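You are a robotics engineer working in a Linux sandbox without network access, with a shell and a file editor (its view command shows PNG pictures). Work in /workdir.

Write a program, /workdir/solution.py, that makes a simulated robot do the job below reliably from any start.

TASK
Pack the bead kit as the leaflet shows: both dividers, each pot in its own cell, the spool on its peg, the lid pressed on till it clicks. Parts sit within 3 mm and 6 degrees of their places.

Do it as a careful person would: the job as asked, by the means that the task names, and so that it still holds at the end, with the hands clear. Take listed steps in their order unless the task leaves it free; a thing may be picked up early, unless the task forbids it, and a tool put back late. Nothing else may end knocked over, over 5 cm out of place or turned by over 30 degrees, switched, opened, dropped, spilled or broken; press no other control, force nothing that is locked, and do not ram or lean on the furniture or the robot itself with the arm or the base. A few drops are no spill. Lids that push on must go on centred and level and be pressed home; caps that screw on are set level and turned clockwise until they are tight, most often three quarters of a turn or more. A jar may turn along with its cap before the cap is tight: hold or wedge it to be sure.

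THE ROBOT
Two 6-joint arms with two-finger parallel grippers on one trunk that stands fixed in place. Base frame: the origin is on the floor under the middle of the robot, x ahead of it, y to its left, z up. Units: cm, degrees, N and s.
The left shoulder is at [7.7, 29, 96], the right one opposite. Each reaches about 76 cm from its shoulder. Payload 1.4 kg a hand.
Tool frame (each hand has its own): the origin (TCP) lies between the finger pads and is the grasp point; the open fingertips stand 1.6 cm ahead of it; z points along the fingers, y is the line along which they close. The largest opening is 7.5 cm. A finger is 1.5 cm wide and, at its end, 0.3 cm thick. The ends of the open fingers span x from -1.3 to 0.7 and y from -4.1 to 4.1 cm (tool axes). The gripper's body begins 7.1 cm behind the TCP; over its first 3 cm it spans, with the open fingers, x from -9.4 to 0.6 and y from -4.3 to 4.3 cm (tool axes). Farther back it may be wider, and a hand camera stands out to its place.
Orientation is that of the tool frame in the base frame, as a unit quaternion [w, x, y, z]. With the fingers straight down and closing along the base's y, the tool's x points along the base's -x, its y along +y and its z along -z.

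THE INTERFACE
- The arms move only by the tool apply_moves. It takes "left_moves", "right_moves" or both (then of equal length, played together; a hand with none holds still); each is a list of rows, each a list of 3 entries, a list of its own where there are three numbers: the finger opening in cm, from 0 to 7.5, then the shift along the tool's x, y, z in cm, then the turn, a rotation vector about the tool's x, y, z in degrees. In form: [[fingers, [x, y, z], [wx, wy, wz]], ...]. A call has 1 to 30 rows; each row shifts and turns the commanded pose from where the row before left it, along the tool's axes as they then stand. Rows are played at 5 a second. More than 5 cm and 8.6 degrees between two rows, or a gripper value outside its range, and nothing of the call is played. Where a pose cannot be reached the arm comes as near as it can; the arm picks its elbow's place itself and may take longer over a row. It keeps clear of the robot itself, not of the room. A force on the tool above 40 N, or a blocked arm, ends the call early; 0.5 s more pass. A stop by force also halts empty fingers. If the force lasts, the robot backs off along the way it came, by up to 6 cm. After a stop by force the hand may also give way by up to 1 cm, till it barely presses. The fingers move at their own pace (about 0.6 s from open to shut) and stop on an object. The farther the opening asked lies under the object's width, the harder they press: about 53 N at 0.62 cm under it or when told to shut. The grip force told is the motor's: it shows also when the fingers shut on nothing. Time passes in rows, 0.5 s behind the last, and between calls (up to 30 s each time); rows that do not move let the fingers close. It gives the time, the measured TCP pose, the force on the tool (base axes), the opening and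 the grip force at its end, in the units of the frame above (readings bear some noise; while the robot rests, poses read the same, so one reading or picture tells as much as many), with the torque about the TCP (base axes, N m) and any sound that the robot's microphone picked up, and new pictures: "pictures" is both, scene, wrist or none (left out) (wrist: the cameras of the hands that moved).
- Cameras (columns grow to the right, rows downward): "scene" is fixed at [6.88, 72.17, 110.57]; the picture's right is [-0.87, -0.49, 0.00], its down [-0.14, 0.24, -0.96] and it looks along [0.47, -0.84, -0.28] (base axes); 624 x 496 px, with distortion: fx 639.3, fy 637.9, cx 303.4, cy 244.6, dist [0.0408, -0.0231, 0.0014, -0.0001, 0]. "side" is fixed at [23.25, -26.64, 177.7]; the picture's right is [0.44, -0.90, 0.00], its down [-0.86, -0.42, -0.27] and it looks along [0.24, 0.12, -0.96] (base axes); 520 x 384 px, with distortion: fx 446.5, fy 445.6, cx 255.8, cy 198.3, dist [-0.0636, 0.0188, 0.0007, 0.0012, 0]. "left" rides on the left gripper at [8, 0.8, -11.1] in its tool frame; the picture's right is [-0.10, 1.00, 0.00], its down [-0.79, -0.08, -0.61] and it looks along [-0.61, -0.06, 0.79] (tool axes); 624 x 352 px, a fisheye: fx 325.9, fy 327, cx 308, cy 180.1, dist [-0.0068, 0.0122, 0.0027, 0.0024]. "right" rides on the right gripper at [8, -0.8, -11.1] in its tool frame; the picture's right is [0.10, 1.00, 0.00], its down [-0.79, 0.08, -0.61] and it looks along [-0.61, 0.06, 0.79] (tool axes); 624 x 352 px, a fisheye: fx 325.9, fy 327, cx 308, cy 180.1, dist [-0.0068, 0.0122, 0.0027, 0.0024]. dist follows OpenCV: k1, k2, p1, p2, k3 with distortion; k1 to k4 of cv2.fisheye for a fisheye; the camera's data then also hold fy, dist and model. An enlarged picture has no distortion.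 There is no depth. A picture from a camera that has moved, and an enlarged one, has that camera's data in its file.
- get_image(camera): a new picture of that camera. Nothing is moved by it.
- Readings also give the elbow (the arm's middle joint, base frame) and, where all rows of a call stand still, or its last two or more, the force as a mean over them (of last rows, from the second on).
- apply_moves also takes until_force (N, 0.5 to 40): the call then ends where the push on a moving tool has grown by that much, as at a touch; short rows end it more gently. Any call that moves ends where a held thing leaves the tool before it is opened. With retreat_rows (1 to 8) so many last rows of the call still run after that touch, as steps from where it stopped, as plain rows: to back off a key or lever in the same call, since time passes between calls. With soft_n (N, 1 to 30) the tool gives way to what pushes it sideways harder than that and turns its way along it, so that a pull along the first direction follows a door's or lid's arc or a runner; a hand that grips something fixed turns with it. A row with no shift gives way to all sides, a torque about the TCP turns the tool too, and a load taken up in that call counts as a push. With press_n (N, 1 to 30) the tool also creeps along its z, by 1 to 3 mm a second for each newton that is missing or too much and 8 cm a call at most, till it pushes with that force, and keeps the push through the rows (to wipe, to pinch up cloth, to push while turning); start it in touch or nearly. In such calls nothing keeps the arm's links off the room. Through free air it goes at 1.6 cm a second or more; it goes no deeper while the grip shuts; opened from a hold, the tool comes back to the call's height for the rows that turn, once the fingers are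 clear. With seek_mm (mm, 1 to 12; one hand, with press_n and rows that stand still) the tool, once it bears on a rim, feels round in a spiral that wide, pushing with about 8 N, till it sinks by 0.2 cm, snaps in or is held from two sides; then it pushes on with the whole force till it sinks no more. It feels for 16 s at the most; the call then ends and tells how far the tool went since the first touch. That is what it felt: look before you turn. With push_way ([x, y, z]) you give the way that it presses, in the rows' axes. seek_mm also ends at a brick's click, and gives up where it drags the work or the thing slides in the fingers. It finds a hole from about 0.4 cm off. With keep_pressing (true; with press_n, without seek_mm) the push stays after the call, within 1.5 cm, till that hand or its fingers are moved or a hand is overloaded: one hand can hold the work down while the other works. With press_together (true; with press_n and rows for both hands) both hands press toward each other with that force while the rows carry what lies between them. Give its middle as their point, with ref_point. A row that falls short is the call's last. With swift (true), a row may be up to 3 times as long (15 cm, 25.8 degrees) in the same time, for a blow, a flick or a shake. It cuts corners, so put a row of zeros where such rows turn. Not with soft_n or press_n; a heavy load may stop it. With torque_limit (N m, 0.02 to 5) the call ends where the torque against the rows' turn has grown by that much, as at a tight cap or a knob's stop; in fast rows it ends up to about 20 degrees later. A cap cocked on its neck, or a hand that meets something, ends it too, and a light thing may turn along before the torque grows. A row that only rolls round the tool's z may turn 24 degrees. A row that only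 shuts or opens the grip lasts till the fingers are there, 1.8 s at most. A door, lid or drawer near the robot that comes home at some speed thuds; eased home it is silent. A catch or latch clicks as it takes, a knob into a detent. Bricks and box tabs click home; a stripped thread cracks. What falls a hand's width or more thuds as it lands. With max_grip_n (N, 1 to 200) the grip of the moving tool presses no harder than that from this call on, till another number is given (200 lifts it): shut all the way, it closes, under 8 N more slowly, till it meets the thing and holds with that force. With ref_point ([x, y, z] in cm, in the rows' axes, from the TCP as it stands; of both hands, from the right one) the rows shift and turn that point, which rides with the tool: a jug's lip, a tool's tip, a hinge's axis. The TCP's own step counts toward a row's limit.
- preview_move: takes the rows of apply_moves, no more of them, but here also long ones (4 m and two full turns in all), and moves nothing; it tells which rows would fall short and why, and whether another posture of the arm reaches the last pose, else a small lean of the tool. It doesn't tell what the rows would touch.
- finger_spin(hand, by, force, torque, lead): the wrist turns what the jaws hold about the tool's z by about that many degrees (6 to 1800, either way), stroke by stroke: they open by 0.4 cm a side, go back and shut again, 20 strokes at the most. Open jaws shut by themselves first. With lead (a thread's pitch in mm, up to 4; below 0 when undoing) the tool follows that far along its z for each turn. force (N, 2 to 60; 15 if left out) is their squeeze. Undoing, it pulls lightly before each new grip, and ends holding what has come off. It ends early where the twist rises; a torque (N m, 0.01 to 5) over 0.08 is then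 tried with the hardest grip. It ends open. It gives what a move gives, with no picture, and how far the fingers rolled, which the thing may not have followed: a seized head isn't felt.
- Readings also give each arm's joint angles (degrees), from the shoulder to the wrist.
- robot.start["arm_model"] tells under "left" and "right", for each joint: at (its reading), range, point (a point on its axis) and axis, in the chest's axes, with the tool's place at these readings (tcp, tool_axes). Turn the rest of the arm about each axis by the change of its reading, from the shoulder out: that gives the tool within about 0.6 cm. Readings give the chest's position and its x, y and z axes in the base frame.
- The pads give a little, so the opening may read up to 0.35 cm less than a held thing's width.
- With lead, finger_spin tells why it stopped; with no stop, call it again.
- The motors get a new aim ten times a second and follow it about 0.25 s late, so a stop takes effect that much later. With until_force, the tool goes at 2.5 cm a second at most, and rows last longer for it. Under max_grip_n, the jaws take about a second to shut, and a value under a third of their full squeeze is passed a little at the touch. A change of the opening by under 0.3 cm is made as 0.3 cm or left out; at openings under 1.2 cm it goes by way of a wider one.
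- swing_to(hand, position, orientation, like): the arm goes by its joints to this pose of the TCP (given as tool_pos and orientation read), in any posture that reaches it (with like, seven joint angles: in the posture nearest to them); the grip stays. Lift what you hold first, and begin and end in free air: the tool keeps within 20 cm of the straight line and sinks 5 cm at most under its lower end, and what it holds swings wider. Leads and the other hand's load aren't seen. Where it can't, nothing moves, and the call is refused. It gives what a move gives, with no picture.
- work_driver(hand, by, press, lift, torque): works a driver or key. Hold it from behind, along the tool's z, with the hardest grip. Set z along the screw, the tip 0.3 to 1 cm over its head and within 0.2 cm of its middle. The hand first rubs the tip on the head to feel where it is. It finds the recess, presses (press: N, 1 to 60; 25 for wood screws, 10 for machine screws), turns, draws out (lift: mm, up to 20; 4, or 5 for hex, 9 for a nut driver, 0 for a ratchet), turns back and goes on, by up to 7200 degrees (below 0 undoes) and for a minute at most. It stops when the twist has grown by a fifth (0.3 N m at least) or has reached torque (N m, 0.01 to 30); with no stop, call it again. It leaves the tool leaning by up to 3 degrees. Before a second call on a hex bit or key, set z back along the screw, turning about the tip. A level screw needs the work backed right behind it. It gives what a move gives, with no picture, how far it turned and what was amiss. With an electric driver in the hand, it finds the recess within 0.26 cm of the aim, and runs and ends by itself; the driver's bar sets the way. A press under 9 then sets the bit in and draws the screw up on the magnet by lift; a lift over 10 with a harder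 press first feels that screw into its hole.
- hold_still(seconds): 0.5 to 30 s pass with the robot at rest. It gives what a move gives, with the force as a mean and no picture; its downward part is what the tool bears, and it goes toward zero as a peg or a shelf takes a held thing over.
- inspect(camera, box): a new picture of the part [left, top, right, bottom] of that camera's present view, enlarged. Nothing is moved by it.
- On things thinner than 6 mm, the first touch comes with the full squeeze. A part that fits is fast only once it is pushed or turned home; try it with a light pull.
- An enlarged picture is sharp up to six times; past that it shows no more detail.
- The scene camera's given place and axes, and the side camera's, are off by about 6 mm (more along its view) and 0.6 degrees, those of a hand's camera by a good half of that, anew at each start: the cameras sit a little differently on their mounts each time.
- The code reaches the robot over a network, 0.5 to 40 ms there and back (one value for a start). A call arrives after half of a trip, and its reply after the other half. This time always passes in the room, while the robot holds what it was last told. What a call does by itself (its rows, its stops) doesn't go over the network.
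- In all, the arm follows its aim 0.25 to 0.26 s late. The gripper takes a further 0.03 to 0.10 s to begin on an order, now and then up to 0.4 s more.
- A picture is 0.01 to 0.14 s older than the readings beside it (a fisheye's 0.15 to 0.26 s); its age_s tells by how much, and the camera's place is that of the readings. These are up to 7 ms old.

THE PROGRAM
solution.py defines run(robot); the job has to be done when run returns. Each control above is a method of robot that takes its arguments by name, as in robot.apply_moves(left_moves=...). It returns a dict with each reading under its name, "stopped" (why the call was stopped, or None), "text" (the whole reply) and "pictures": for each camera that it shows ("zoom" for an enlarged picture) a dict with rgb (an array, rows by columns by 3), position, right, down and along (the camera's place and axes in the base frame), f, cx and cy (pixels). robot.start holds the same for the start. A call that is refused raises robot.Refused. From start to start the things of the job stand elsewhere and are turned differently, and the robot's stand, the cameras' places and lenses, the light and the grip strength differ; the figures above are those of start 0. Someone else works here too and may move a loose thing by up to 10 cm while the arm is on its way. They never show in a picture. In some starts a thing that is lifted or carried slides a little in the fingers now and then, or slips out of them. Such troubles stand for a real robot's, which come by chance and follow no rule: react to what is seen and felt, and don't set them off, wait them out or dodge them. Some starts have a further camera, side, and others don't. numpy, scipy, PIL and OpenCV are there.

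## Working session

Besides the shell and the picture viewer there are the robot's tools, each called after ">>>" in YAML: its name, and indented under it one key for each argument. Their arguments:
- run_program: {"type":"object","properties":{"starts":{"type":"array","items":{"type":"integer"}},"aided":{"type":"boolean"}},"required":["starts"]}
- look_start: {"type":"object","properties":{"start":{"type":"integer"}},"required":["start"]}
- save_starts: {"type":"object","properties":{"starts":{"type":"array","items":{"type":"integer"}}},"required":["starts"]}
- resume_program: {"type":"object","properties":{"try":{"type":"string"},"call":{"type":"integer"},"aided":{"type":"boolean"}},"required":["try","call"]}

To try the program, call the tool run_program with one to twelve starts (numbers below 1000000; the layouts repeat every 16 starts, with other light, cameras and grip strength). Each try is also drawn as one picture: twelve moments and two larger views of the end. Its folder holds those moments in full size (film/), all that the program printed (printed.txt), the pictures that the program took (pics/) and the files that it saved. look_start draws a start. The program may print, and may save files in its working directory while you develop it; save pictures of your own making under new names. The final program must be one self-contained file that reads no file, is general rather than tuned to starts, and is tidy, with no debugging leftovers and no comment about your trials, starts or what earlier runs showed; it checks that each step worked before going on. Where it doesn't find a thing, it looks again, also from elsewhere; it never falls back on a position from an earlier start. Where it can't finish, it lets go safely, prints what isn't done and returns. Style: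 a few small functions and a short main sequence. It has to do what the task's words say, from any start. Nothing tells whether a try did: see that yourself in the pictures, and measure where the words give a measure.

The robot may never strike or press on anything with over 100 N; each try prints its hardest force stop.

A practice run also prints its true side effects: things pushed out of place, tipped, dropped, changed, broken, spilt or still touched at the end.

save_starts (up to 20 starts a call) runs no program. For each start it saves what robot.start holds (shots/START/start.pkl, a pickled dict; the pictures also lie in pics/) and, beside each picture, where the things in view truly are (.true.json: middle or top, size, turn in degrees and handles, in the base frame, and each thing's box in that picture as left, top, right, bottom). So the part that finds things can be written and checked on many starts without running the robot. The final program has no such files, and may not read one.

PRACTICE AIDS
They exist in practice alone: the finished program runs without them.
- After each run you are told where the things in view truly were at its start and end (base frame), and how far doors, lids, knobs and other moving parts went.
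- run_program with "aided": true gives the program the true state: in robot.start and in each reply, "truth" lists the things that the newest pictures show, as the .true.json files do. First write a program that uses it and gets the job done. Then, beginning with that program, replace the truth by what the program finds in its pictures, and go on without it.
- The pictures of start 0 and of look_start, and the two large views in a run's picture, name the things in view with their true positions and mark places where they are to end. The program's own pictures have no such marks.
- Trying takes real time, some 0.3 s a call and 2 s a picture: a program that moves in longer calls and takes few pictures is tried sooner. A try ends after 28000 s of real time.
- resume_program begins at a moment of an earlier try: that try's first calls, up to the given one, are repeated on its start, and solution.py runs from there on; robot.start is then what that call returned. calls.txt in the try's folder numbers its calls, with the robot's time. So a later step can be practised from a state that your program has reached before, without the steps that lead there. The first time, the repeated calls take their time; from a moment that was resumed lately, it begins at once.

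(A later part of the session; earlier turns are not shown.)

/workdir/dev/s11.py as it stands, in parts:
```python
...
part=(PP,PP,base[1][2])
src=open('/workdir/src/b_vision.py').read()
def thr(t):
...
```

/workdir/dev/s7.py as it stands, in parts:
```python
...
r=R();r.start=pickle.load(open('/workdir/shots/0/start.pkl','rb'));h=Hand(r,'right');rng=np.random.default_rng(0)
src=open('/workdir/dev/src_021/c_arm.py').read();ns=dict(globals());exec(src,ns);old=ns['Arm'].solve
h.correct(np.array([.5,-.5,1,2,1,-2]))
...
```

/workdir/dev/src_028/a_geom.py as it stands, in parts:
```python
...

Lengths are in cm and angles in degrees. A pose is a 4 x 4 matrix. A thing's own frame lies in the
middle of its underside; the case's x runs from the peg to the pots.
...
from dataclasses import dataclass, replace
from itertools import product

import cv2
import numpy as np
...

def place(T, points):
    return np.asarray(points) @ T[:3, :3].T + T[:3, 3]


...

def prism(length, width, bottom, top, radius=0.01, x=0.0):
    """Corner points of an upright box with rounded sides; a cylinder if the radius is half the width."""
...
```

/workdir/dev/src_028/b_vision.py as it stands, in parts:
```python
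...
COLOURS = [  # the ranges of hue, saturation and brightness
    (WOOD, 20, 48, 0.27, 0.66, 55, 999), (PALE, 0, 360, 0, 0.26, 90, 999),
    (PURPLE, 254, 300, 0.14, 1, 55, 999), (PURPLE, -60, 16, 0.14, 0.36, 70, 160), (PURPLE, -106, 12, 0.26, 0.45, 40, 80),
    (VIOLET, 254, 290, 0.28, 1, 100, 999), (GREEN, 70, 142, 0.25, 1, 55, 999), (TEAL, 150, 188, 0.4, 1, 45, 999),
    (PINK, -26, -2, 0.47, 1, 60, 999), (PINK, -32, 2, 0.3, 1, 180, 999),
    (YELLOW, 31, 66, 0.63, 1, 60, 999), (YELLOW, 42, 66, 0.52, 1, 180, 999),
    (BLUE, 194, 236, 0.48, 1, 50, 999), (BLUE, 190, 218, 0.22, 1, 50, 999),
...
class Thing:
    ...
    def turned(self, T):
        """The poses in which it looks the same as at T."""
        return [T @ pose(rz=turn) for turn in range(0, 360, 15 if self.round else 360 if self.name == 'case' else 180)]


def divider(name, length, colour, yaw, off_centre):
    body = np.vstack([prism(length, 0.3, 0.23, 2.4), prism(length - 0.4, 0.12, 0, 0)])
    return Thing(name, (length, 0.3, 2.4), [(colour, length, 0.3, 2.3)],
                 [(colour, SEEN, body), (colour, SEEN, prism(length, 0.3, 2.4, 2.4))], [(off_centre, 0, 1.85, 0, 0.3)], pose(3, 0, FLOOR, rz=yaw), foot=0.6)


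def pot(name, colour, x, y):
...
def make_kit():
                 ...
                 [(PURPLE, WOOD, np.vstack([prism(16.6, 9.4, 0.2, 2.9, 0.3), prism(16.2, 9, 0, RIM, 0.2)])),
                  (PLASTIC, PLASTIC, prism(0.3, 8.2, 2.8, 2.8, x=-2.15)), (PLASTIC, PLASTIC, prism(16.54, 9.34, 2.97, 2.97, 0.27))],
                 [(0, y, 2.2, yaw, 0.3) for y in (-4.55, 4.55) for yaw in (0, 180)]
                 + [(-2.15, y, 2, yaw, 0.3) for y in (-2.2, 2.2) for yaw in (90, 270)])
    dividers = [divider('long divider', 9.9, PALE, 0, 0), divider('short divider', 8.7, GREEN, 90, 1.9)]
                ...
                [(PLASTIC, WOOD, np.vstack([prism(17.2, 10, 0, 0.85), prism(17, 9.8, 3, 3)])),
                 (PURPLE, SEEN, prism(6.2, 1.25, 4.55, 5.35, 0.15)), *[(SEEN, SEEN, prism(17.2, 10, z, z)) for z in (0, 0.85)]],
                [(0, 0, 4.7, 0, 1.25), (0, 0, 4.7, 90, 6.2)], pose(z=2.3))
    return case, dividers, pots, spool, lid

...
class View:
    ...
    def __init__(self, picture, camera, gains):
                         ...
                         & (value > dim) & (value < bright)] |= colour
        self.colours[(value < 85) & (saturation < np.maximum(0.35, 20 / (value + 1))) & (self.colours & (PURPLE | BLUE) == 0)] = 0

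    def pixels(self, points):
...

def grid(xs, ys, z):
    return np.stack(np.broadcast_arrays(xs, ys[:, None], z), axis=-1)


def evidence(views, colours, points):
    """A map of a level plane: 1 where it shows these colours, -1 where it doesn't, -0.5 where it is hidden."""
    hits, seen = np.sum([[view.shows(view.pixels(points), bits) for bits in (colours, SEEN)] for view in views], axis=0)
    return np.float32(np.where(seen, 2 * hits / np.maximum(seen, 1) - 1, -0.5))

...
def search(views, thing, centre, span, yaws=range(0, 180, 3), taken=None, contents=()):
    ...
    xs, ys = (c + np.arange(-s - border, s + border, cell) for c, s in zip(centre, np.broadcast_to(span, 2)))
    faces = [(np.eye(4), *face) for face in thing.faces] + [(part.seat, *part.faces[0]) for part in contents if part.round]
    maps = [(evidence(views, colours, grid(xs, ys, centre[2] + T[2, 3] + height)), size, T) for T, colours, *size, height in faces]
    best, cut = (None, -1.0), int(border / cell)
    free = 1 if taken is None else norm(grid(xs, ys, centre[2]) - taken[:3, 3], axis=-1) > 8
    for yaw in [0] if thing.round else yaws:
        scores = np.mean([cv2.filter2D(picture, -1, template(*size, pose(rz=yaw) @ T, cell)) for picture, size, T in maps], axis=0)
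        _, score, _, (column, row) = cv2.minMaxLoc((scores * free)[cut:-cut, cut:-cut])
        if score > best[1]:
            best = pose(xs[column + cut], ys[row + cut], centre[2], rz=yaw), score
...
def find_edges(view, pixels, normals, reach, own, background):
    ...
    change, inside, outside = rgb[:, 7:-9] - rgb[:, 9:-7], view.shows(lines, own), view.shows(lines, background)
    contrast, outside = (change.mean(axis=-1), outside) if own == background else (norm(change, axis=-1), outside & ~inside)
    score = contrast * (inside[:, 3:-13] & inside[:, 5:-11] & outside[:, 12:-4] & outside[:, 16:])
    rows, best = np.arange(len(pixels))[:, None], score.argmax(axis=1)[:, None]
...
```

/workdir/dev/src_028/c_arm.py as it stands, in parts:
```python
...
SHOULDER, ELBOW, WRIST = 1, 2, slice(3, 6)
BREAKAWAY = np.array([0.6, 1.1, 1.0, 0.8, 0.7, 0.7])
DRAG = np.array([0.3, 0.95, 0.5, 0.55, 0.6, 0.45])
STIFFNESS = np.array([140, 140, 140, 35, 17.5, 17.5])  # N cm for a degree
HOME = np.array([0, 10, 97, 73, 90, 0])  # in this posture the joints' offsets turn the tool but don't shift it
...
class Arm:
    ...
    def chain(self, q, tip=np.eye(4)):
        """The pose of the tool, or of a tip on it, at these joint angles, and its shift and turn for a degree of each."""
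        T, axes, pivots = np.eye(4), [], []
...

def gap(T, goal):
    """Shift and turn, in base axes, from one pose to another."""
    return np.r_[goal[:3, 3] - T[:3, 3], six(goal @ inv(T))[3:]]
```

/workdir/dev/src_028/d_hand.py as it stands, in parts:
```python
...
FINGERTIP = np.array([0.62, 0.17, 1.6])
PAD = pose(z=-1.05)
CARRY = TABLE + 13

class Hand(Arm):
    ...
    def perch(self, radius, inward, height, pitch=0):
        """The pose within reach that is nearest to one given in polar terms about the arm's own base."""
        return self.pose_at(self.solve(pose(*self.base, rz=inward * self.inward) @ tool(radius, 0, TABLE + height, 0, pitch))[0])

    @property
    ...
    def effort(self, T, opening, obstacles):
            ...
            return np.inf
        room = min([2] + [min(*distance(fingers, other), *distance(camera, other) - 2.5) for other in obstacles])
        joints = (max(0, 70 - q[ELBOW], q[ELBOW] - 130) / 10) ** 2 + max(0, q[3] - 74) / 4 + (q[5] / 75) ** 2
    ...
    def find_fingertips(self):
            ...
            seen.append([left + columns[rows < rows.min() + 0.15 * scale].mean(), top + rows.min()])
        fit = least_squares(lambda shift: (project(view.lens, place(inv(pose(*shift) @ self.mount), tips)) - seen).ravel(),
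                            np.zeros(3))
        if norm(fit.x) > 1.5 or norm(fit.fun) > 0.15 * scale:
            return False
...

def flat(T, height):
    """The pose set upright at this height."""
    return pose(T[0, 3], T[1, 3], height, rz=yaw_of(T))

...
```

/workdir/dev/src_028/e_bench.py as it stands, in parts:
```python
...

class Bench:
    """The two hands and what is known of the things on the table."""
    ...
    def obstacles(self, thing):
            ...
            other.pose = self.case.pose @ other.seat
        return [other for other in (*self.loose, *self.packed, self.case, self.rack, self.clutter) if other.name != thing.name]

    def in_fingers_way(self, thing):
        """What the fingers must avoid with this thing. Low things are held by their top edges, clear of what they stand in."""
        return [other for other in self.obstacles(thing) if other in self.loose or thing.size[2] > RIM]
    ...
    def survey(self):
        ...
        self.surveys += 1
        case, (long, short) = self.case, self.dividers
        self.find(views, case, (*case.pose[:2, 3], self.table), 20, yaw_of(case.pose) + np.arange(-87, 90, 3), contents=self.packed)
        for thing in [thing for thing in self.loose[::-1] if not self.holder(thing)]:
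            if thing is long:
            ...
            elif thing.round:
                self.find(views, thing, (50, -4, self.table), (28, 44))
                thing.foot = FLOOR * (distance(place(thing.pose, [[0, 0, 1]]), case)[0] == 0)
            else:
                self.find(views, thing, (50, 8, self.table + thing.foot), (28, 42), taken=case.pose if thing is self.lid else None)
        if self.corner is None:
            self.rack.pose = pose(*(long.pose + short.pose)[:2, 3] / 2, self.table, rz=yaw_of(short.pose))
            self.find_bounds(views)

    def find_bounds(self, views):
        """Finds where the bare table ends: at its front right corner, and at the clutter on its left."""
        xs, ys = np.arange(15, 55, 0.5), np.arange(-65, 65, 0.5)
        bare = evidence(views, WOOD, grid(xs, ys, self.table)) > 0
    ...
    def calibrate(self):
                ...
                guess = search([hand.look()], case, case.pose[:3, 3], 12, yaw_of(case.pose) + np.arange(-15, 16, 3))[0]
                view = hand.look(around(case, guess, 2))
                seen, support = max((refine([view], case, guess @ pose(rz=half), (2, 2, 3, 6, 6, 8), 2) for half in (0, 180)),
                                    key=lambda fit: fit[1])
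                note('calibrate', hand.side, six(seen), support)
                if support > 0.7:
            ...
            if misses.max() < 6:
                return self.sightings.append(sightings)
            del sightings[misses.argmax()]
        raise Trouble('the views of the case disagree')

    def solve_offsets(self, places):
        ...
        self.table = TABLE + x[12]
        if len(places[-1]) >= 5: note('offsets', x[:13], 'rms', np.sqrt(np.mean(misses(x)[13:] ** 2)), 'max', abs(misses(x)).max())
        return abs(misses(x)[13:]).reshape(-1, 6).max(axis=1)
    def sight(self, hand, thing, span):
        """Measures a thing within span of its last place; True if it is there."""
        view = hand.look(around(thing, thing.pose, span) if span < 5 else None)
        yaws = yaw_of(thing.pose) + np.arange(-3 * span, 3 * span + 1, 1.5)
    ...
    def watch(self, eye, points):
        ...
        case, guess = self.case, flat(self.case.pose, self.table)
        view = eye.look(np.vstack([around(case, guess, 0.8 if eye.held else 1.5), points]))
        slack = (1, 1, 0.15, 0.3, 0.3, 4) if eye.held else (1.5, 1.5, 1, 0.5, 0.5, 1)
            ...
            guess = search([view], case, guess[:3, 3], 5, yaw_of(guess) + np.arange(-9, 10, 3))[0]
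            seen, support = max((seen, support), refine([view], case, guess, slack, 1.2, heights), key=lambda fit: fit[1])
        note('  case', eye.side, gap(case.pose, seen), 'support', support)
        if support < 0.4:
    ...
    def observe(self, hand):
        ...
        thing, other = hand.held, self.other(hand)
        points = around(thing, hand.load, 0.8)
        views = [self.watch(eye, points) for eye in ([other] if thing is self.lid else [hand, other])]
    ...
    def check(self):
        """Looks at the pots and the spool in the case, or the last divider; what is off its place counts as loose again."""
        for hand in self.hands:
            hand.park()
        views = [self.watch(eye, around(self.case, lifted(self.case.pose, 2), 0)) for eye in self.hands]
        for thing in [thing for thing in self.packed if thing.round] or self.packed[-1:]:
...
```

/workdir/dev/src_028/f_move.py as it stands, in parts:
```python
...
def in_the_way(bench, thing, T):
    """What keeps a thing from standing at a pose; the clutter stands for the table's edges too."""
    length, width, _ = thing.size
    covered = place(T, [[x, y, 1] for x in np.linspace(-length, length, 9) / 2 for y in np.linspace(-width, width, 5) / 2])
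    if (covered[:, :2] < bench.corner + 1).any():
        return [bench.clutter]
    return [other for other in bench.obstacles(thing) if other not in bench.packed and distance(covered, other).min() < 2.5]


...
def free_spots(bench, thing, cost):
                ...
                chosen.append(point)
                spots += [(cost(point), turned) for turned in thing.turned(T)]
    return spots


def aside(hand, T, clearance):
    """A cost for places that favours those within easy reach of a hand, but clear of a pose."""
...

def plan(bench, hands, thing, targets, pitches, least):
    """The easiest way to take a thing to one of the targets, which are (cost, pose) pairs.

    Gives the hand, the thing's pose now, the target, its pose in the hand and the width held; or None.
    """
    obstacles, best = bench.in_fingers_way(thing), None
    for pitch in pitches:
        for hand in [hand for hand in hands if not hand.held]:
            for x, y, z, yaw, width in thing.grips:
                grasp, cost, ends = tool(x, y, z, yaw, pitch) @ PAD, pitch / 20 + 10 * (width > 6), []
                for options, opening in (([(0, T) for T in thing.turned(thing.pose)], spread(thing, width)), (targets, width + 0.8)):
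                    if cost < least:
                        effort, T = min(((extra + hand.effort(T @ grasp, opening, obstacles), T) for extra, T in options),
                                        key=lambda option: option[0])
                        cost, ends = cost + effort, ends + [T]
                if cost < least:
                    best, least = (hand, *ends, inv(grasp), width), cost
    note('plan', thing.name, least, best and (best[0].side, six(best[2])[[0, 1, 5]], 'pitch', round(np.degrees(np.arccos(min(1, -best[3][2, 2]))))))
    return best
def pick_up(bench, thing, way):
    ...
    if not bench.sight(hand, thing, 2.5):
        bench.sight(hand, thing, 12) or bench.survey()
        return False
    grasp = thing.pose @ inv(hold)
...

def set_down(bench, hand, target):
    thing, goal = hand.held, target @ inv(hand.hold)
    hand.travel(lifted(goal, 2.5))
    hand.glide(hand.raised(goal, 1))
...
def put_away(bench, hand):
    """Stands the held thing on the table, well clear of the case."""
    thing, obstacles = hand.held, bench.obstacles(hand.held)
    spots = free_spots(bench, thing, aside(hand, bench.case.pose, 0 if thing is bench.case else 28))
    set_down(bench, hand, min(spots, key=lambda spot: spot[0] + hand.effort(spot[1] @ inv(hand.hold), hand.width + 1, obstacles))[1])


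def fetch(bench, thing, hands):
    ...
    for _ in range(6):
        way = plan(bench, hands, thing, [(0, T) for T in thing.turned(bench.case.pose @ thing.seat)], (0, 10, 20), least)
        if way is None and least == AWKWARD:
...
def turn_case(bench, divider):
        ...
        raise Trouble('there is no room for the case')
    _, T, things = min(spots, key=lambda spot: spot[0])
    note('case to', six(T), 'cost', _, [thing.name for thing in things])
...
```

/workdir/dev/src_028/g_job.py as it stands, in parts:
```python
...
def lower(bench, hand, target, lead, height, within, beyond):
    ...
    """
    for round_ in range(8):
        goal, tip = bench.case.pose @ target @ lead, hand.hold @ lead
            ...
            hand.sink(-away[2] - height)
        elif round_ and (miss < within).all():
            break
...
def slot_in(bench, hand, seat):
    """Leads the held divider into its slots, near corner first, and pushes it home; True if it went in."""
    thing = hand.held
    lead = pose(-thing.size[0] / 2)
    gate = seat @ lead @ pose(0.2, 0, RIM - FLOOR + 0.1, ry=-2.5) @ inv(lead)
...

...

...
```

```bash
cd /workdir; cat > /tmp/e1.py <<'EOF'
import sys; sys.path.insert(0,'dev'); from ed import sub
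sub('a_geom.py',
('''Lengths are in cm and angles in degrees.''','''The arms first learn their own errors from how the hand cameras see the case. Each part is then picked up, held over
the case, steered in by what both hand cameras see, and checked.

Lengths are in cm and angles in degrees.'''),
('''def place(T, points):
    return np.asarray(points) @ T[:3, :3].T + T[:3, 3]
''','''def gap(T, goal):
    """Shift and turn, in base axes, from one pose to another."""
    return np.r_[goal[:3, 3] - T[:3, 3], six(goal @ inv(T))[3:]]


def place(T, points):
    return np.asarray(points) @ T[:3, :3].T + T[:3, 3]


def flat(T, height):
    """The pose set upright at this height."""
    return pose(T[0, 3], T[1, 3], height, rz=yaw_of(T))


def lifted(T, height):
    return pose(z=height) @ T
'''),
('''def prism(''','''def grid(xs, ys, z):
    return np.stack(np.broadcast_arrays(xs, ys[:, None], z), axis=-1)


def prism('''),
('from itertools import product\n','from itertools import product\nfrom operator import itemgetter\n'),
)
sub('b_vision.py',
('''    (WOOD, 20, 48, 0.27, 0.66, 55, 999), (PALE, 0, 360, 0, 0.26, 90, 999),
    (PURPLE, 254, 300, 0.14, 1, 55, 999), (PURPLE, -60, 16, 0.14, 0.36, 70, 160), (PURPLE, -106, 12, 0.26, 0.45, 40, 80),
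    (VIOLET, 254, 290, 0.28, 1, 100, 999), (GREEN, 70, 142, 0.25, 1, 55, 999), (TEAL, 150, 188, 0.4, 1, 45, 999),
''','''    (WOOD, 20, 48, 0.27, 0.66, 55, 999), (PALE, 0, 360, 0, 0.26, 90, 999),
    (PURPLE, 254, 300, 0.14, 1, 55, 999), (PURPLE, -60, 16, 0.14, 0.36, 70, 160),
    (PURPLE, -106, 12, 0.26, 0.45, 40, 80), (VIOLET, 254, 290, 0.28, 1, 100, 999),
    (GREEN, 70, 142, 0.25, 1, 55, 999), (TEAL, 150, 188, 0.4, 1, 45, 999),
'''),
('''        return [T @ pose(rz=turn) for turn in range(0, 360, 15 if self.round else 360 if self.name == 'case' else 180)]
''','''        step = 15 if self.round else 360 if self.name == 'case' else 180
        return [T @ pose(rz=turn) for turn in range(0, 360, step)]

    def around(self, T, margin):
        """The corners of its box at a pose, with a margin on the sides."""
        length, width, height = np.add(self.size, [2 * margin, 2 * margin, 0])
        return place(T, prism(length, width, 0, height, width / 2 if self.round else 0.01))

    def distance(self, points):
        """How far points are from its box."""
        length, width, height = np.divide(self.size, 2)
        x, y, z = abs(place(inv(self.pose), points) - [0, 0, height]).T
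        beyond = [np.hypot(x, y) - length, z - height] if self.round else [x - length, y - width, z - height]
        return norm(np.maximum(beyond, 0), axis=0)
'''),
('''    return Thing(name, (length, 0.3, 2.4), [(colour, length, 0.3, 2.3)],
                 [(colour, SEEN, body), (colour, SEEN, prism(length, 0.3, 2.4, 2.4))], [(off_centre, 0, 1.85, 0, 0.3)], pose(3, 0, FLOOR, rz=yaw), foot=0.6)
''','''    return Thing(name, (length, 0.3, 2.4), [(colour, length, 0.3, 2.3)],
                 [(colour, SEEN, body), (colour, SEEN, prism(length, 0.3, 2.4, 2.4))],
                 [(off_centre, 0, 1.85, 0, 0.3)], pose(3, 0, FLOOR, rz=yaw), foot=0.6)
'''),
('''                  (PLASTIC, PLASTIC, prism(0.3, 8.2, 2.8, 2.8, x=-2.15)), (PLASTIC, PLASTIC, prism(16.54, 9.34, 2.97, 2.97, 0.27))],
''','''                  (PLASTIC, PLASTIC, prism(0.3, 8.2, 2.8, 2.8, x=-2.15)),
                  (PLASTIC, PLASTIC, prism(16.54, 9.34, 2.97, 2.97, 0.27))],
'''),
('''                 (PURPLE, SEEN, prism(6.2, 1.25, 4.55, 5.35, 0.15)), *[(SEEN, SEEN, prism(17.2, 10, z, z)) for z in (0, 0.85)]],
''','''                 (PURPLE, SEEN, prism(6.2, 1.25, 4.55, 5.35, 0.15)),
                 (SEEN, SEEN, prism(17.2, 10, 0, 0)), (SEEN, SEEN, prism(17.2, 10, 0.85, 0.85))],
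'''),
('''        self.colours[(value < 85) & (saturation < np.maximum(0.35, 20 / (value + 1))) & (self.colours & (PURPLE | BLUE) == 0)] = 0
''','''        dark = (value < 85) & (saturation < np.maximum(0.35, 20 / (value + 1)))
        self.colours[dark & (self.colours & (PURPLE | BLUE) == 0)] = 0
'''),
('''def grid(xs, ys, z):
    return np.stack(np.broadcast_arrays(xs, ys[:, None], z), axis=-1)


''',''),
('''    hits, seen = np.sum([[view.shows(view.pixels(points), bits) for bits in (colours, SEEN)] for view in views], axis=0)
''','''    hits, seen = (sum(view.shows(view.pixels(points), bits) for view in views) for bits in (colours, SEEN))
'''),
('''    faces = [(np.eye(4), *face) for face in thing.faces] + [(part.seat, *part.faces[0]) for part in contents if part.round]
    maps = [(evidence(views, colours, grid(xs, ys, centre[2] + T[2, 3] + height)), size, T) for T, colours, *size, height in faces]
''','''    faces = [(np.eye(4), *face) for face in thing.faces]
    faces += [(part.seat, *part.faces[0]) for part in contents if part.round]
    maps = [(evidence(views, colours, grid(xs, ys, centre[2] + T[2, 3] + height)), size, T)
            for T, colours, *size, height in faces]
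'''),
('''        scores = np.mean([cv2.filter2D(picture, -1, template(*size, pose(rz=yaw) @ T, cell)) for picture, size, T in maps], axis=0)
''','''        scores = np.mean([cv2.filter2D(picture, -1, template(*size, pose(rz=yaw) @ T, cell))
                          for picture, size, T in maps], axis=0)
'''),
('''    contrast, outside = (change.mean(axis=-1), outside) if own == background else (norm(change, axis=-1), outside & ~inside)
''','''    if own == background:
        contrast = change.mean(axis=-1)
    else:
        contrast, outside = norm(change, axis=-1), outside & ~inside
'''),
)
sub('c_arm.py',
('''BREAKAWAY = np.array([0.6, 1.1, 1.0, 0.8, 0.7, 0.7])
DRAG = np.array([0.3, 0.95, 0.5, 0.55, 0.6, 0.45])
''','''BREAKAWAY = np.array([0.6, 1.1, 1.0, 0.8, 0.7, 0.7])  # the lead that frees each joint from its friction
DRAG = np.array([0.3, 0.95, 0.5, 0.55, 0.6, 0.45])  # how far each joint trails while it moves
'''),
('"""The pose of the tool, or of a tip on it, at these joint angles, and its shift and turn for a degree of each."""',
 '"""The pose of the tool, or of a tip on it, at these joint angles, and how a degree of each moves it."""'),
('''

def gap(T, goal):
    """Shift and turn, in base axes, from one pose to another."""
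    return np.r_[goal[:3, 3] - T[:3, 3], six(goal @ inv(T))[3:]]
''',''),
)
s=open('src/d_hand.py').read(); s=s[:s.index('\n\ndef flat(')]; open('src/d_hand.py','w').write(s)
sub('d_hand.py',
('''PAD = pose(z=-1.05)
''','''PAD = pose(z=-1.05)  # the tool's pose, seen from where its pads bear
'''),
('''        return self.pose_at(self.solve(pose(*self.base, rz=inward * self.inward) @ tool(radius, 0, TABLE + height, 0, pitch))[0])
''','''        goal = pose(*self.base, rz=inward * self.inward) @ tool(radius, 0, TABLE + height, 0, pitch)
        return self.pose_at(self.solve(goal)[0])
'''),
('min(*distance(fingers, other), *distance(camera, other) - 2.5)','min(*other.distance(fingers), *other.distance(camera) - 2.5)'),
('''        fit = least_squares(lambda shift: (project(view.lens, place(inv(pose(*shift) @ self.mount), tips)) - seen).ravel(),
                            np.zeros(3))
''','''        fit = least_squares(lambda shift: np.ravel(project(view.lens, place(inv(pose(*shift) @ self.mount), tips))
                                                   - seen), np.zeros(3))
'''),
)
sub('e_bench.py',
('''        return [other for other in (*self.loose, *self.packed, self.case, self.rack, self.clutter) if other.name != thing.name]
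''','''        things = *self.loose, *self.packed, self.case, self.rack, self.clutter
        return [other for other in things if other.name != thing.name]
'''),
('"""What the fingers must avoid with this thing. Low things are held by their top edges, clear of what they stand in."""',
 '"""What the fingers must avoid with this thing. Low things are held by their tops, clear of their holders."""'),
('''        case, (long, short) = self.case, self.dividers
        self.find(views, case, (*case.pose[:2, 3], self.table), 20, yaw_of(case.pose) + np.arange(-87, 90, 3), contents=self.packed)
''','''        if self.corner is None:
            self.find_bounds(views)
        case, (long, short) = self.case, self.dividers
        x, span = (FAR + self.corner[0]) / 2, (FAR - self.corner[0]) / 2 - 1
        self.find(views, case, (*case.pose[:2, 3], self.table), 20, yaw_of(case.pose) + np.arange(-87, 90, 3),
                  contents=self.packed)
'''),
('''                self.find(views, thing, (50, -4, self.table), (28, 44))
                thing.foot = FLOOR * (distance(place(thing.pose, [[0, 0, 1]]), case)[0] == 0)
            else:
                self.find(views, thing, (50, 8, self.table + thing.foot), (28, 42), taken=case.pose if thing is self.lid else None)
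        if self.corner is None:
            self.rack.pose = pose(*(long.pose + short.pose)[:2, 3] / 2, self.table, rz=yaw_of(short.pose))
            self.find_bounds(views)
''','''                self.find(views, thing, (x, -4, self.table), (span, 44))
                thing.foot = FLOOR * (case.distance(place(thing.pose, [0, 0, 1])) == 0)
            else:
                self.find(views, thing, (x, 8, self.table + thing.foot), (span, 42),
                          taken=case.pose if thing is self.lid else None)
        if self.rack.pose is None:
            self.rack.pose = pose(*(long.pose + short.pose)[:2, 3] / 2, self.table, rz=yaw_of(short.pose))
'''),
('''class Bench:''','''FAR = 79  # no arm reaches farther ahead


class Bench:'''),
('''                view = hand.look(around(case, guess, 2))
                seen, support = max((refine([view], case, guess @ pose(rz=half), (2, 2, 3, 6, 6, 8), 2) for half in (0, 180)),
                                    key=lambda fit: fit[1])
''','''                view = hand.look(case.around(guess, 2))
                fits = [refine([view], case, guess @ pose(rz=half), (2, 2, 3, 6, 6, 8), 2) for half in (0, 180)]
                seen, support = max(fits, key=itemgetter(1))
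'''),
('''                return self.sightings.append(sightings)
''','''                self.sightings.append(sightings)
                return
'''),
("        if len(places[-1]) >= 5: note('offsets'","        note('offsets'"),
('around(thing, thing.pose, span)','thing.around(thing.pose, span)'),
('around(case, guess, 0.8 if','case.around(guess, 0.8 if'),
('''            seen, support = max((seen, support), refine([view], case, guess, slack, 1.2, heights), key=lambda fit: fit[1])
''','''            seen, support = max((seen, support), refine([view], case, guess, slack, 1.2, heights), key=itemgetter(1))
'''),
('around(thing, hand.load, 0.8)','thing.around(hand.load, 0.8)'),
('"""Looks at the pots and the spool in the case, or the last divider; what is off its place counts as loose again."""',
 '"""Looks at the round things in the case, or the last divider; what is off its place counts as loose again."""'),
('around(self.case, lifted(self.case.pose, 2), 0)','self.case.around(lifted(self.case.pose, 2), 0)'),
)
sub('f_move.py',
('''    length, width, _ = thing.size
    covered = place(T, [[x, y, 1] for x in np.linspace(-length, length, 9) / 2 for y in np.linspace(-width, width, 5) / 2])
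''','''    length, width, _ = np.divide(thing.size, 2)
    covered = place(T, grid(np.linspace(-length, length, 9), np.linspace(-width, width, 5), 1).reshape(-1, 3))
'''),
('''    return [other for other in bench.obstacles(thing) if other not in bench.packed and distance(covered, other).min() < 2.5]
''','''    others = [other for other in bench.obstacles(thing) if other not in bench.packed]
    return [other for other in others if other.distance(covered).min() < 2.5]
'''),
('''                spots += [(cost(point), turned) for turned in thing.turned(T)]
    return spots
''','''                spots += [(cost(point), turned) for turned in thing.turned(T)]
    if not spots:
        raise Trouble(f'there is no room for the {thing.name}')
    return spots
'''),
('''def plan(bench, hands, thing, targets, pitches, least):
    """The easiest way to take a thing to one of the targets, which are (cost, pose) pairs.

    Gives the hand, the thing's pose now, the target, its pose in the hand and the width held; or None.
    """
    obstacles, best = bench.in_fingers_way(thing), None
    for pitch in pitches:
        for hand in [hand for hand in hands if not hand.held]:
            for x, y, z, yaw, width in thing.grips:
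                grasp, cost, ends = tool(x, y, z, yaw, pitch) @ PAD, pitch / 20 + 10 * (width > 6), []
                for options, opening in (([(0, T) for T in thing.turned(thing.pose)], spread(thing, width)), (targets, width + 0.8)):
                    if cost < least:
                        effort, T = min(((extra + hand.effort(T @ grasp, opening, obstacles), T) for extra, T in options),
                                        key=lambda option: option[0])
                        cost, ends = cost + effort, ends + [T]
                if cost < least:
                    best, least = (hand, *ends, inv(grasp), width), cost
''','''def alike(thing, T):
    """The poses in which a thing looks the same as at T, as (cost, pose) pairs."""
    return [(0, turned) for turned in thing.turned(T)]


def easiest(hand, options, grasp, opening, obstacles):
    """Of the (cost, pose) options for a thing held with this grasp, the cheapest once the hand's effort is added."""
    return min(((cost + hand.effort(T @ grasp, opening, obstacles), T) for cost, T in options), key=itemgetter(0))


def plan(bench, hands, thing, targets, pitches, least):
    """The easiest way to take a thing to one of the targets, which are (cost, pose) pairs.

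    Gives the hand, the thing's pose now, the target, its pose in the hand and the width held; or None.
    """
    obstacles, best = bench.in_fingers_way(thing), None
    for pitch, hand, (x, y, z, yaw, width) in product(pitches, hands, thing.grips):
        grasp, cost, poses = tool(x, y, z, yaw, pitch) @ PAD, pitch / 20 + 10 * (width > 6), []
        for options, opening in ((alike(thing, thing.pose), spread(thing, width)), (targets, width + 0.8)):
            if cost < least:
                effort, T = easiest(hand, options, grasp, opening, obstacles)
                cost, poses = cost + effort, poses + [T]
        if cost < least and not hand.held:
            best, least = (hand, *poses, inv(grasp), width), cost
'''),
('''        bench.sight(hand, thing, 12) or bench.survey()
''','''        if not bench.sight(hand, thing, 12):
            bench.survey()
'''),
('''    thing, obstacles = hand.held, bench.obstacles(hand.held)
''','''    thing = hand.held
'''),
('''    set_down(bench, hand, min(spots, key=lambda spot: spot[0] + hand.effort(spot[1] @ inv(hand.hold), hand.width + 1, obstacles))[1])
''','''    set_down(bench, hand, easiest(hand, spots, inv(hand.hold), hand.width + 1, bench.obstacles(thing))[1])
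'''),
('[(0, T) for T in thing.turned(bench.case.pose @ thing.seat)]','alike(thing, bench.case.pose @ thing.seat)'),
('key=lambda spot: spot[0])','key=itemgetter(0))'),
('''def set_down(bench, hand, target):
''','''def set_down(bench, hand, target):
    """Stands the held thing at a pose on the table."""
'''),
)
sub('g_job.py',
('round_ in range','turn in range'),('elif round_ and','elif turn and'),
('''    seen = lower(bench, hand, lifted(seat, RIM - FLOOR - 0.1), lead, 0.8, (0.2, 0.2, 3) if thing is bench.spool else (0.3, 0.4, 3), 0.8)
    if seen[2, 3] > 2.55:
''','''    within = (0.2, 0.2, 3) if thing is bench.spool else (0.3, 0.4, 3)
    if lower(bench, hand, lifted(seat, RIM - FLOOR - 0.1), lead, 0.8, within, 0.8)[2, 3] > 2.55:
'''),
('''    seat = min(thing.turned(thing.seat), key=lambda T: hand.effort(case.pose @ T @ inv(hand.hold), hand.width + 0.8, obstacles))
''','''    seat = min(thing.turned(thing.seat),
               key=lambda T: hand.effort(case.pose @ T @ inv(hand.hold), hand.width + 0.8, obstacles))
'''),
('''def get_ready(bench):''','''# ---------------------------------------------------------------- the job

PATIENCE = 7  # the rounds in a row that may bring the job no further


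def get_ready(bench):'''),
('''    bench.case.pose, score = max(found, key=lambda pair: pair[1])
    note('case', six(bench.case.pose), score)
''','''    bench.case.pose = max(found, key=itemgetter(1))[0]
    note('case', six(bench.case.pose))
'''),
('"""Stands the lid back on the table after a fall beside or on the case. It may lie askew, so only its handle counts."""',
 '"""Stands the lid back on the table after a fall near the case. It may lie askew, so only its handle counts."""'),
('around(lid, flat(lid.pose, bench.table + 3), 4)','lid.around(flat(lid.pose, bench.table + 3), 4)'),
('''    found = [search(views, handle, (*lid.pose[:2, 3], bench.table + foot), 8, range(0, 180, 6)) for foot in np.arange(0, 5, 0.5)]
    handle.pose, score = max(found, key=lambda pair: pair[1])
''','''    found = [search(views, handle, (*lid.pose[:2, 3], bench.table + foot), 8, range(0, 180, 6))
             for foot in np.arange(0, 5, 0.5)]
    handle.pose, score = max(found, key=itemgetter(1))
'''),
('''    if bench.loose == [bench.lid] and bench.lid.pose[2, 3] > bench.table + 1 and distance(bench.lid.pose[:3, 3][None], bench.case) < 14:
        lift_off(bench)
''','''    if bench.loose == [bench.lid]:
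        left_at = bench.lid.pose[:3, 3]
        if left_at[2] > bench.table + 1 and bench.case.distance(left_at) < 14:
            lift_off(bench)
'''),
('''def leave(bench, hand):
''','''def leave(bench, hand):
    """Takes a hand away from the work, empty."""
'''),
('except (Trouble, bench.hands[0].robot.Refused)','except (Trouble, ValueError, bench.hands[0].robot.Refused)'),
('''def work(bench, well=True):
    for _ in range(30):
        if bench.loose:
            well = (well or attempt(bench, take_stock)) and attempt(bench, pack, bench.loose[0])
    for hand in bench.hands:
        attempt(bench, leave, hand)
    print('Not packed: ' + ', '.join(thing.name for thing in bench.loose) if bench.loose else 'The kit is packed and closed.')


def run(robot):
    work(Bench(robot), False)
''','''def pack_all(bench, well=False):
    """Packs one thing after another, and takes stock at first and after any trouble."""
    most = setbacks = 0
    while bench.loose and setbacks < PATIENCE:
        well = (well or attempt(bench, take_stock)) and attempt(bench, pack, bench.loose[0])
        setbacks = 0 if len(bench.packed) > most else setbacks + 1
        most = max(most, len(bench.packed))


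def run(robot):
    bench = Bench(robot)
    pack_all(bench)
    for hand in bench.hands:
        attempt(bench, leave, hand)
    missing = ', '.join(thing.name for thing in bench.loose)
    print(f'Not packed: {missing}.' if missing else 'The kit is packed and closed.')
'''),
)
EOF
python3 /tmp/e1.py && grep -v 'note(' src/*.py | awk -F: '{l=length($0)-length($1)-1; if(l>120) print l": "$0}' | cut -c1-200; grep -nE '(^|[^.])\b(around|distance)\(' src/*.py | cut -c1-150; cat dev/u6.py; cat dev/lib.py | head -60
```

```text
src/b_vision.py:40:    def around(self, T, margin):
src/b_vision.py:45:    def distance(self, points):
import lib
from lib import *
class R: pass
lib.note=lambda *a:0
def desc(w):
    if w is None: return 'NONE'
    h,a,b,hold,wd=w;qa=h.solve(a@inv(hold))[0];qb=h.solve(b@inv(hold))[0]
    return '%s p%d e%d/%d r%d/%d'%(h.side[0],round(np.degrees(np.arccos(-hold[2,2]))),qa[2],qb[2],qa[5],qb[5])
def fshift(B,t,targets):
    w=plan(B,B.hands,t,targets,(0,10,20,30,40,50,55,60),AWKWARD);o.append('[%s %s ->%s]'%(t.name[:3],desc(w),six(w[2])[[0,1,5]].round().astype(int).tolist() if w else ''));t.pose=w[2]
lib.shift=fshift
lib.pick_up=lambda B,t,w:(o.append(t.name[:3]+' '+desc(w)),True)[1]
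for s in map(int,sys.argv[1:]):
    r=R();r.start=pickle.load(open('/workdir/shots/%d/start.pkl'%s,'rb'));B=Bench(r);L=layout(s);t0=time.time()
    for t in (B.case,*B.loose): t.pose=L[t.name]
    B.rack.pose=pose(*np.mean([d.pose[:2,3] for d in B.dividers],0),74,rz=90);x,y=B.dividers[0].pose[:2,3];B.corner=np.array([x-11.5,y-70]);B.clutter.pose=pose(x+18.5,y+42.5,74);o=[]
    for h in B.hands:
        for v in ((0, 28, 5), (55, 22, -5), (-55, 21, 20)): viewpoint(h,B.case.pose[:3,3],*v)
    try:
      for t in (*B.dividers,*B.pots,B.spool,B.lid):
        if t in B.dividers: turn_case(B,t)
        fetch(B,t,B.hands if t is not B.lid else [min(B.hands, key=lambda hand: abs(wrap(yaw_of(B.case.pose) - hand.bearing(B.case.pose[:2, 3]), 180)))]);B.packed.append(t)
    except Exception as e: o.append('ERR '+repr(e))
    print(s,'%.0fs'%(time.time()-t0),' | '.join(o),flush=True)
import sys,glob,json,pickle,time,os;sys.path.insert(0,'/workdir/dev')
for f in sorted(glob.glob('/workdir/src/*.py')): exec(compile(open(f).read(),f,'exec'))
from mont import mont
np.set_printoptions(precision=2,suppress=True,linewidth=200,floatmode='fixed',sign=' ')
PAL=np.uint8([[120,120,120],[0,0,0],[200,60,150],[255,255,255],[0,200,0],[130,130,0],[180,100,255],[0,255,255],[255,120,0],[0,120,255]])
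def campose(p):
    T=np.eye(4);T[:3,:3]=cv2.Rodrigues(cv2.Rodrigues(np.array([p['right'],p['down'],p['along']]).T)[0])[0];T[:3,3]=p['position'];return T
def bgr(v): return np.clip(v.rgb[:,:,::-1],0,255).astype(np.uint8).copy()
PAL=np.uint8([[120,120,120],[0,0,0],[70,110,140],[200,60,150],[255,255,255],[0,200,0],[130,130,0],[180,100,255],[0,255,255],[255,120,0],[0,120,255]])
NAMES={'purple bead case':'case','pink bead pot':'pink pot','yellow bead pot':'yellow pot','blue bead pot':'blue pot','orange bead pot':'orange pot','elastic cord spool':'spool','clear case lid':'lid','long divider':'long divider','short divider':'short divider'}
def truths(l): return {NAMES[t['name']]:pose(*t['centre'][:2],t['foot_top_z'][0],rz=t['yaw']) for t in l if t['name'] in NAMES}
def layout(s): return truths(sum((json.load(open(f))['things'] for f in glob.glob(f'/workdir/shots/{s%16}/pics/*.true.json')),[]))
def kit():
    c,d,p,s,l=make_kit();return {t.name:t for t in [c,*d,*p,s,l]}
def draw(v,thing,T,im=None,col=(0,0,255)):
    im=bgr(v) if im is None else im
    for *c,pts in thing.shapes:
        X,N=outline(v,T,pts)
        for a in v.pixels(place(T,X)):
            if np.abs(a).max()<3000: cv2.circle(im,tuple(np.round(a*8).astype(int).tolist()),6,col,-1,cv2.LINE_AA,3)
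    return im
def note(*a): print(*['%.2f' % x if isinstance(x, (float, np.floating)) else x for x in a])
def load(run):
    return pickle.load(open(glob.glob(f'/workdir/runs/*{run}/log.pkl')[-1],'rb'))
def view(D,i):
    d=D['views'][i];p=dict(d['pic']);p['rgb']=cv2.imdecode(p['rgb'],1);v=View(p,d['camera'],d['gains']);v.number=i;return v
def show(D,i,cls=False):
    v=view(D,i);im=paint(v) if cls else bgr(v);K=kit();best={}
    for f in D['fits']:
        if f['view']==i and f['support']>=best.get(f['name'],f)['support']: best[f['name']]=f
    for f in best.values(): v.camera=f.get('camera',v.camera);draw(v,K[f['name']],f['T'],im)
    cv2.putText(im,'v%d '%i+' '.join('%s %.2f'%(f['name'][:5],f['support']) for f in best.values()),(5,im.shape[0]-10),0,.9,(0,255,255),2);return im
def reading(D,i):
    "last reply with joint readings before view i, and the side of the view"
    k=D['views'][i]['call'];side=D['calls'][k-1][1]['camera']
    while 'left_joint angles' not in D['calls'][k-1][2]: k-=1
    return D['calls'][k-1][2],side

def paint(v):
    im=np.zeros(v.rgb.shape,np.uint8)
    for bit,c in((SEEN,(120,120,120)),(WOOD,(70,110,140)),(PURPLE,(200,60,150)),(PALE,(255,255,255)),(GREEN,(0,200,0)),(TEAL,(130,130,0)),(PINK,(180,100,255)),(YELLOW,(0,255,255)),(BLUE,(255,120,0)),(ORANGE,(0,120,255))): im[v.colours&bit>0]=c
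    im[v.colours&(PALE|PURPLE)==PALE|PURPLE]=(255,190,230)
    return im
def drawfit(v,thing,T,im):
    for a,b,corners in thing.shapes:
        P,N=outline(v,T,corners);px=v.pixels(place(T,P));o=find_edges(v,px,N,4,a,b)
        vis=v.shows(px[:,None]+N[:,None]*[[-2],[4]],a|b).all(1)
        for p,d,k in zip(px,o,vis):
            col=(0,255,0) if abs(d)<1.3 else (0,255,255) if np.isfinite(d) else (0,0,255) if k else (255,0,0)
            if np.abs(p).max()<3000: cv2.circle(im,tuple(np.round(p*8).astype(int).tolist()),9,col,-1,cv2.LINE_AA,3)
    return im
def sheet(ims,w=470):
    H=max(i.shape[0]*w//i.shape[1] for i in ims);ims=[cv2.resize(i,(w,i.shape[0]*w//i.shape[1]),interpolation=cv2.INTER_AREA if i.shape[1]>w else cv2.INTER_CUBIC) for i in ims]
    mont('/workdir/dev/a.png',[cv2.copyMakeBorder(i,0,H-i.shape[0],0,0,0) for i in ims],min(len(ims),max(1,1900//w)),w)
def label(im,t): cv2.putText(im,t,(5,im.shape[0]-10),0,.9,(0,255,255),2);return im
```

```bash
cd /workdir; cat > release.sh <<'EOF'
#!/bin/sh
cd /workdir; cat src/*.py | grep -vE "^ *note\(" > solution.py; python3 -m py_compile solution.py
EOF
chmod +x release.sh; ./release.sh; grep -nE "note|offness" solution.py; wc -l solution.py; ./build.sh; cd dev; python3 u6.py 0 5 8 12 | cut -c1-400
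```

```text
1233 solution.py
0 4s [cas r p0 e62/95 r-67/73 ->[41, -4, 137]] | lon l p10 e105/76 r-70/0 | [blu r p30 e75/134 r2/-31 ->[40, -30, 30]] | [cas r p0 e72/88 r-11/75 ->[40, -2, 51]] | sho l p10 e87/63 r-69/0 | pin r p20 e52/96 r5/6 | [yel r p50 e77/128 r1/6 ->[34, 6, 45]] | yel l p0 e93/65 r-4/38 | blu r p0 e101/66 r0/56 | ora r p20 e105/67 r-5/47 | spo r p10 e69/98 r5/1 | [lid l p60 e111/59 r0/49 ->[40, -20, 0]] | l
5 5s [cas l p10 e66/47 r-74/91 ->[47, 3, 146]] | lon l p10 e94/75 r83/0 | [cas r p20 e72/71 r-20/74 ->[45, 3, 59]] | sho l p20 e76/81 r85/0 | pin r p20 e92/73 r1/0 | yel r p20 e76/45 r4/0 | blu r p20 e87/65 r0/24 | [ora l p55 e65/118 r-4/3 ->[39, -10, -45]] | ora l p20 e67/78 r-24/-2 | [spo r p40 e74/133 r0/30 ->[39, -10, 0]] | spo r p0 e86/66 r0/64 | [lid l p55 e65/85 r-19/11 ->[49, -14, -120]] |
8 5s [ora r p20 e67/126 r2/-2 ->[40, -32, 0]] | [cas l p10 e114/71 r-29/5 ->[41, 0, 139]] | lon l p0 e108/65 r77/0 | [cas r p0 e62/80 r-11/74 ->[40, 1, 54]] | sho l p10 e94/72 r80/0 | pin r p10 e115/72 r-29/5 | yel r p20 e116/69 r-7/6 | [blu r p30 e65/98 r0/-5 ->[34, 10, 60]] | blu l p10 e112/68 r5/2 | ora r p20 e126/62 r-2/31 | spo r p20 e48/106 r3/1 | [lid l p40 e79/75 r-3/12 ->[48, -10, -120]] 
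12 3s [pin r p10 e78/114 r-1/0 ->[40, -30, 0]] | [cas r p10 e54/50 r48/-97 ->[41, 0, 139]] | lon l p0 e109/65 r-80/0 | [cas r p0 e62/90 r-11/75 ->[40, -3, 50]] | sho l p20 e95/80 r-87/0 | pin r p0 e101/67 r0/33 | yel r p20 e77/80 r7/7 | blu r p0 e103/65 r0/42 | ora r p20 e101/71 r1/47 | spo l p10 e82/64 r31/-5 | [lid l p40 e82/61 r-4/13 ->[49, -14, -120]] | lid r p10 e72/80 r-37/-10
```

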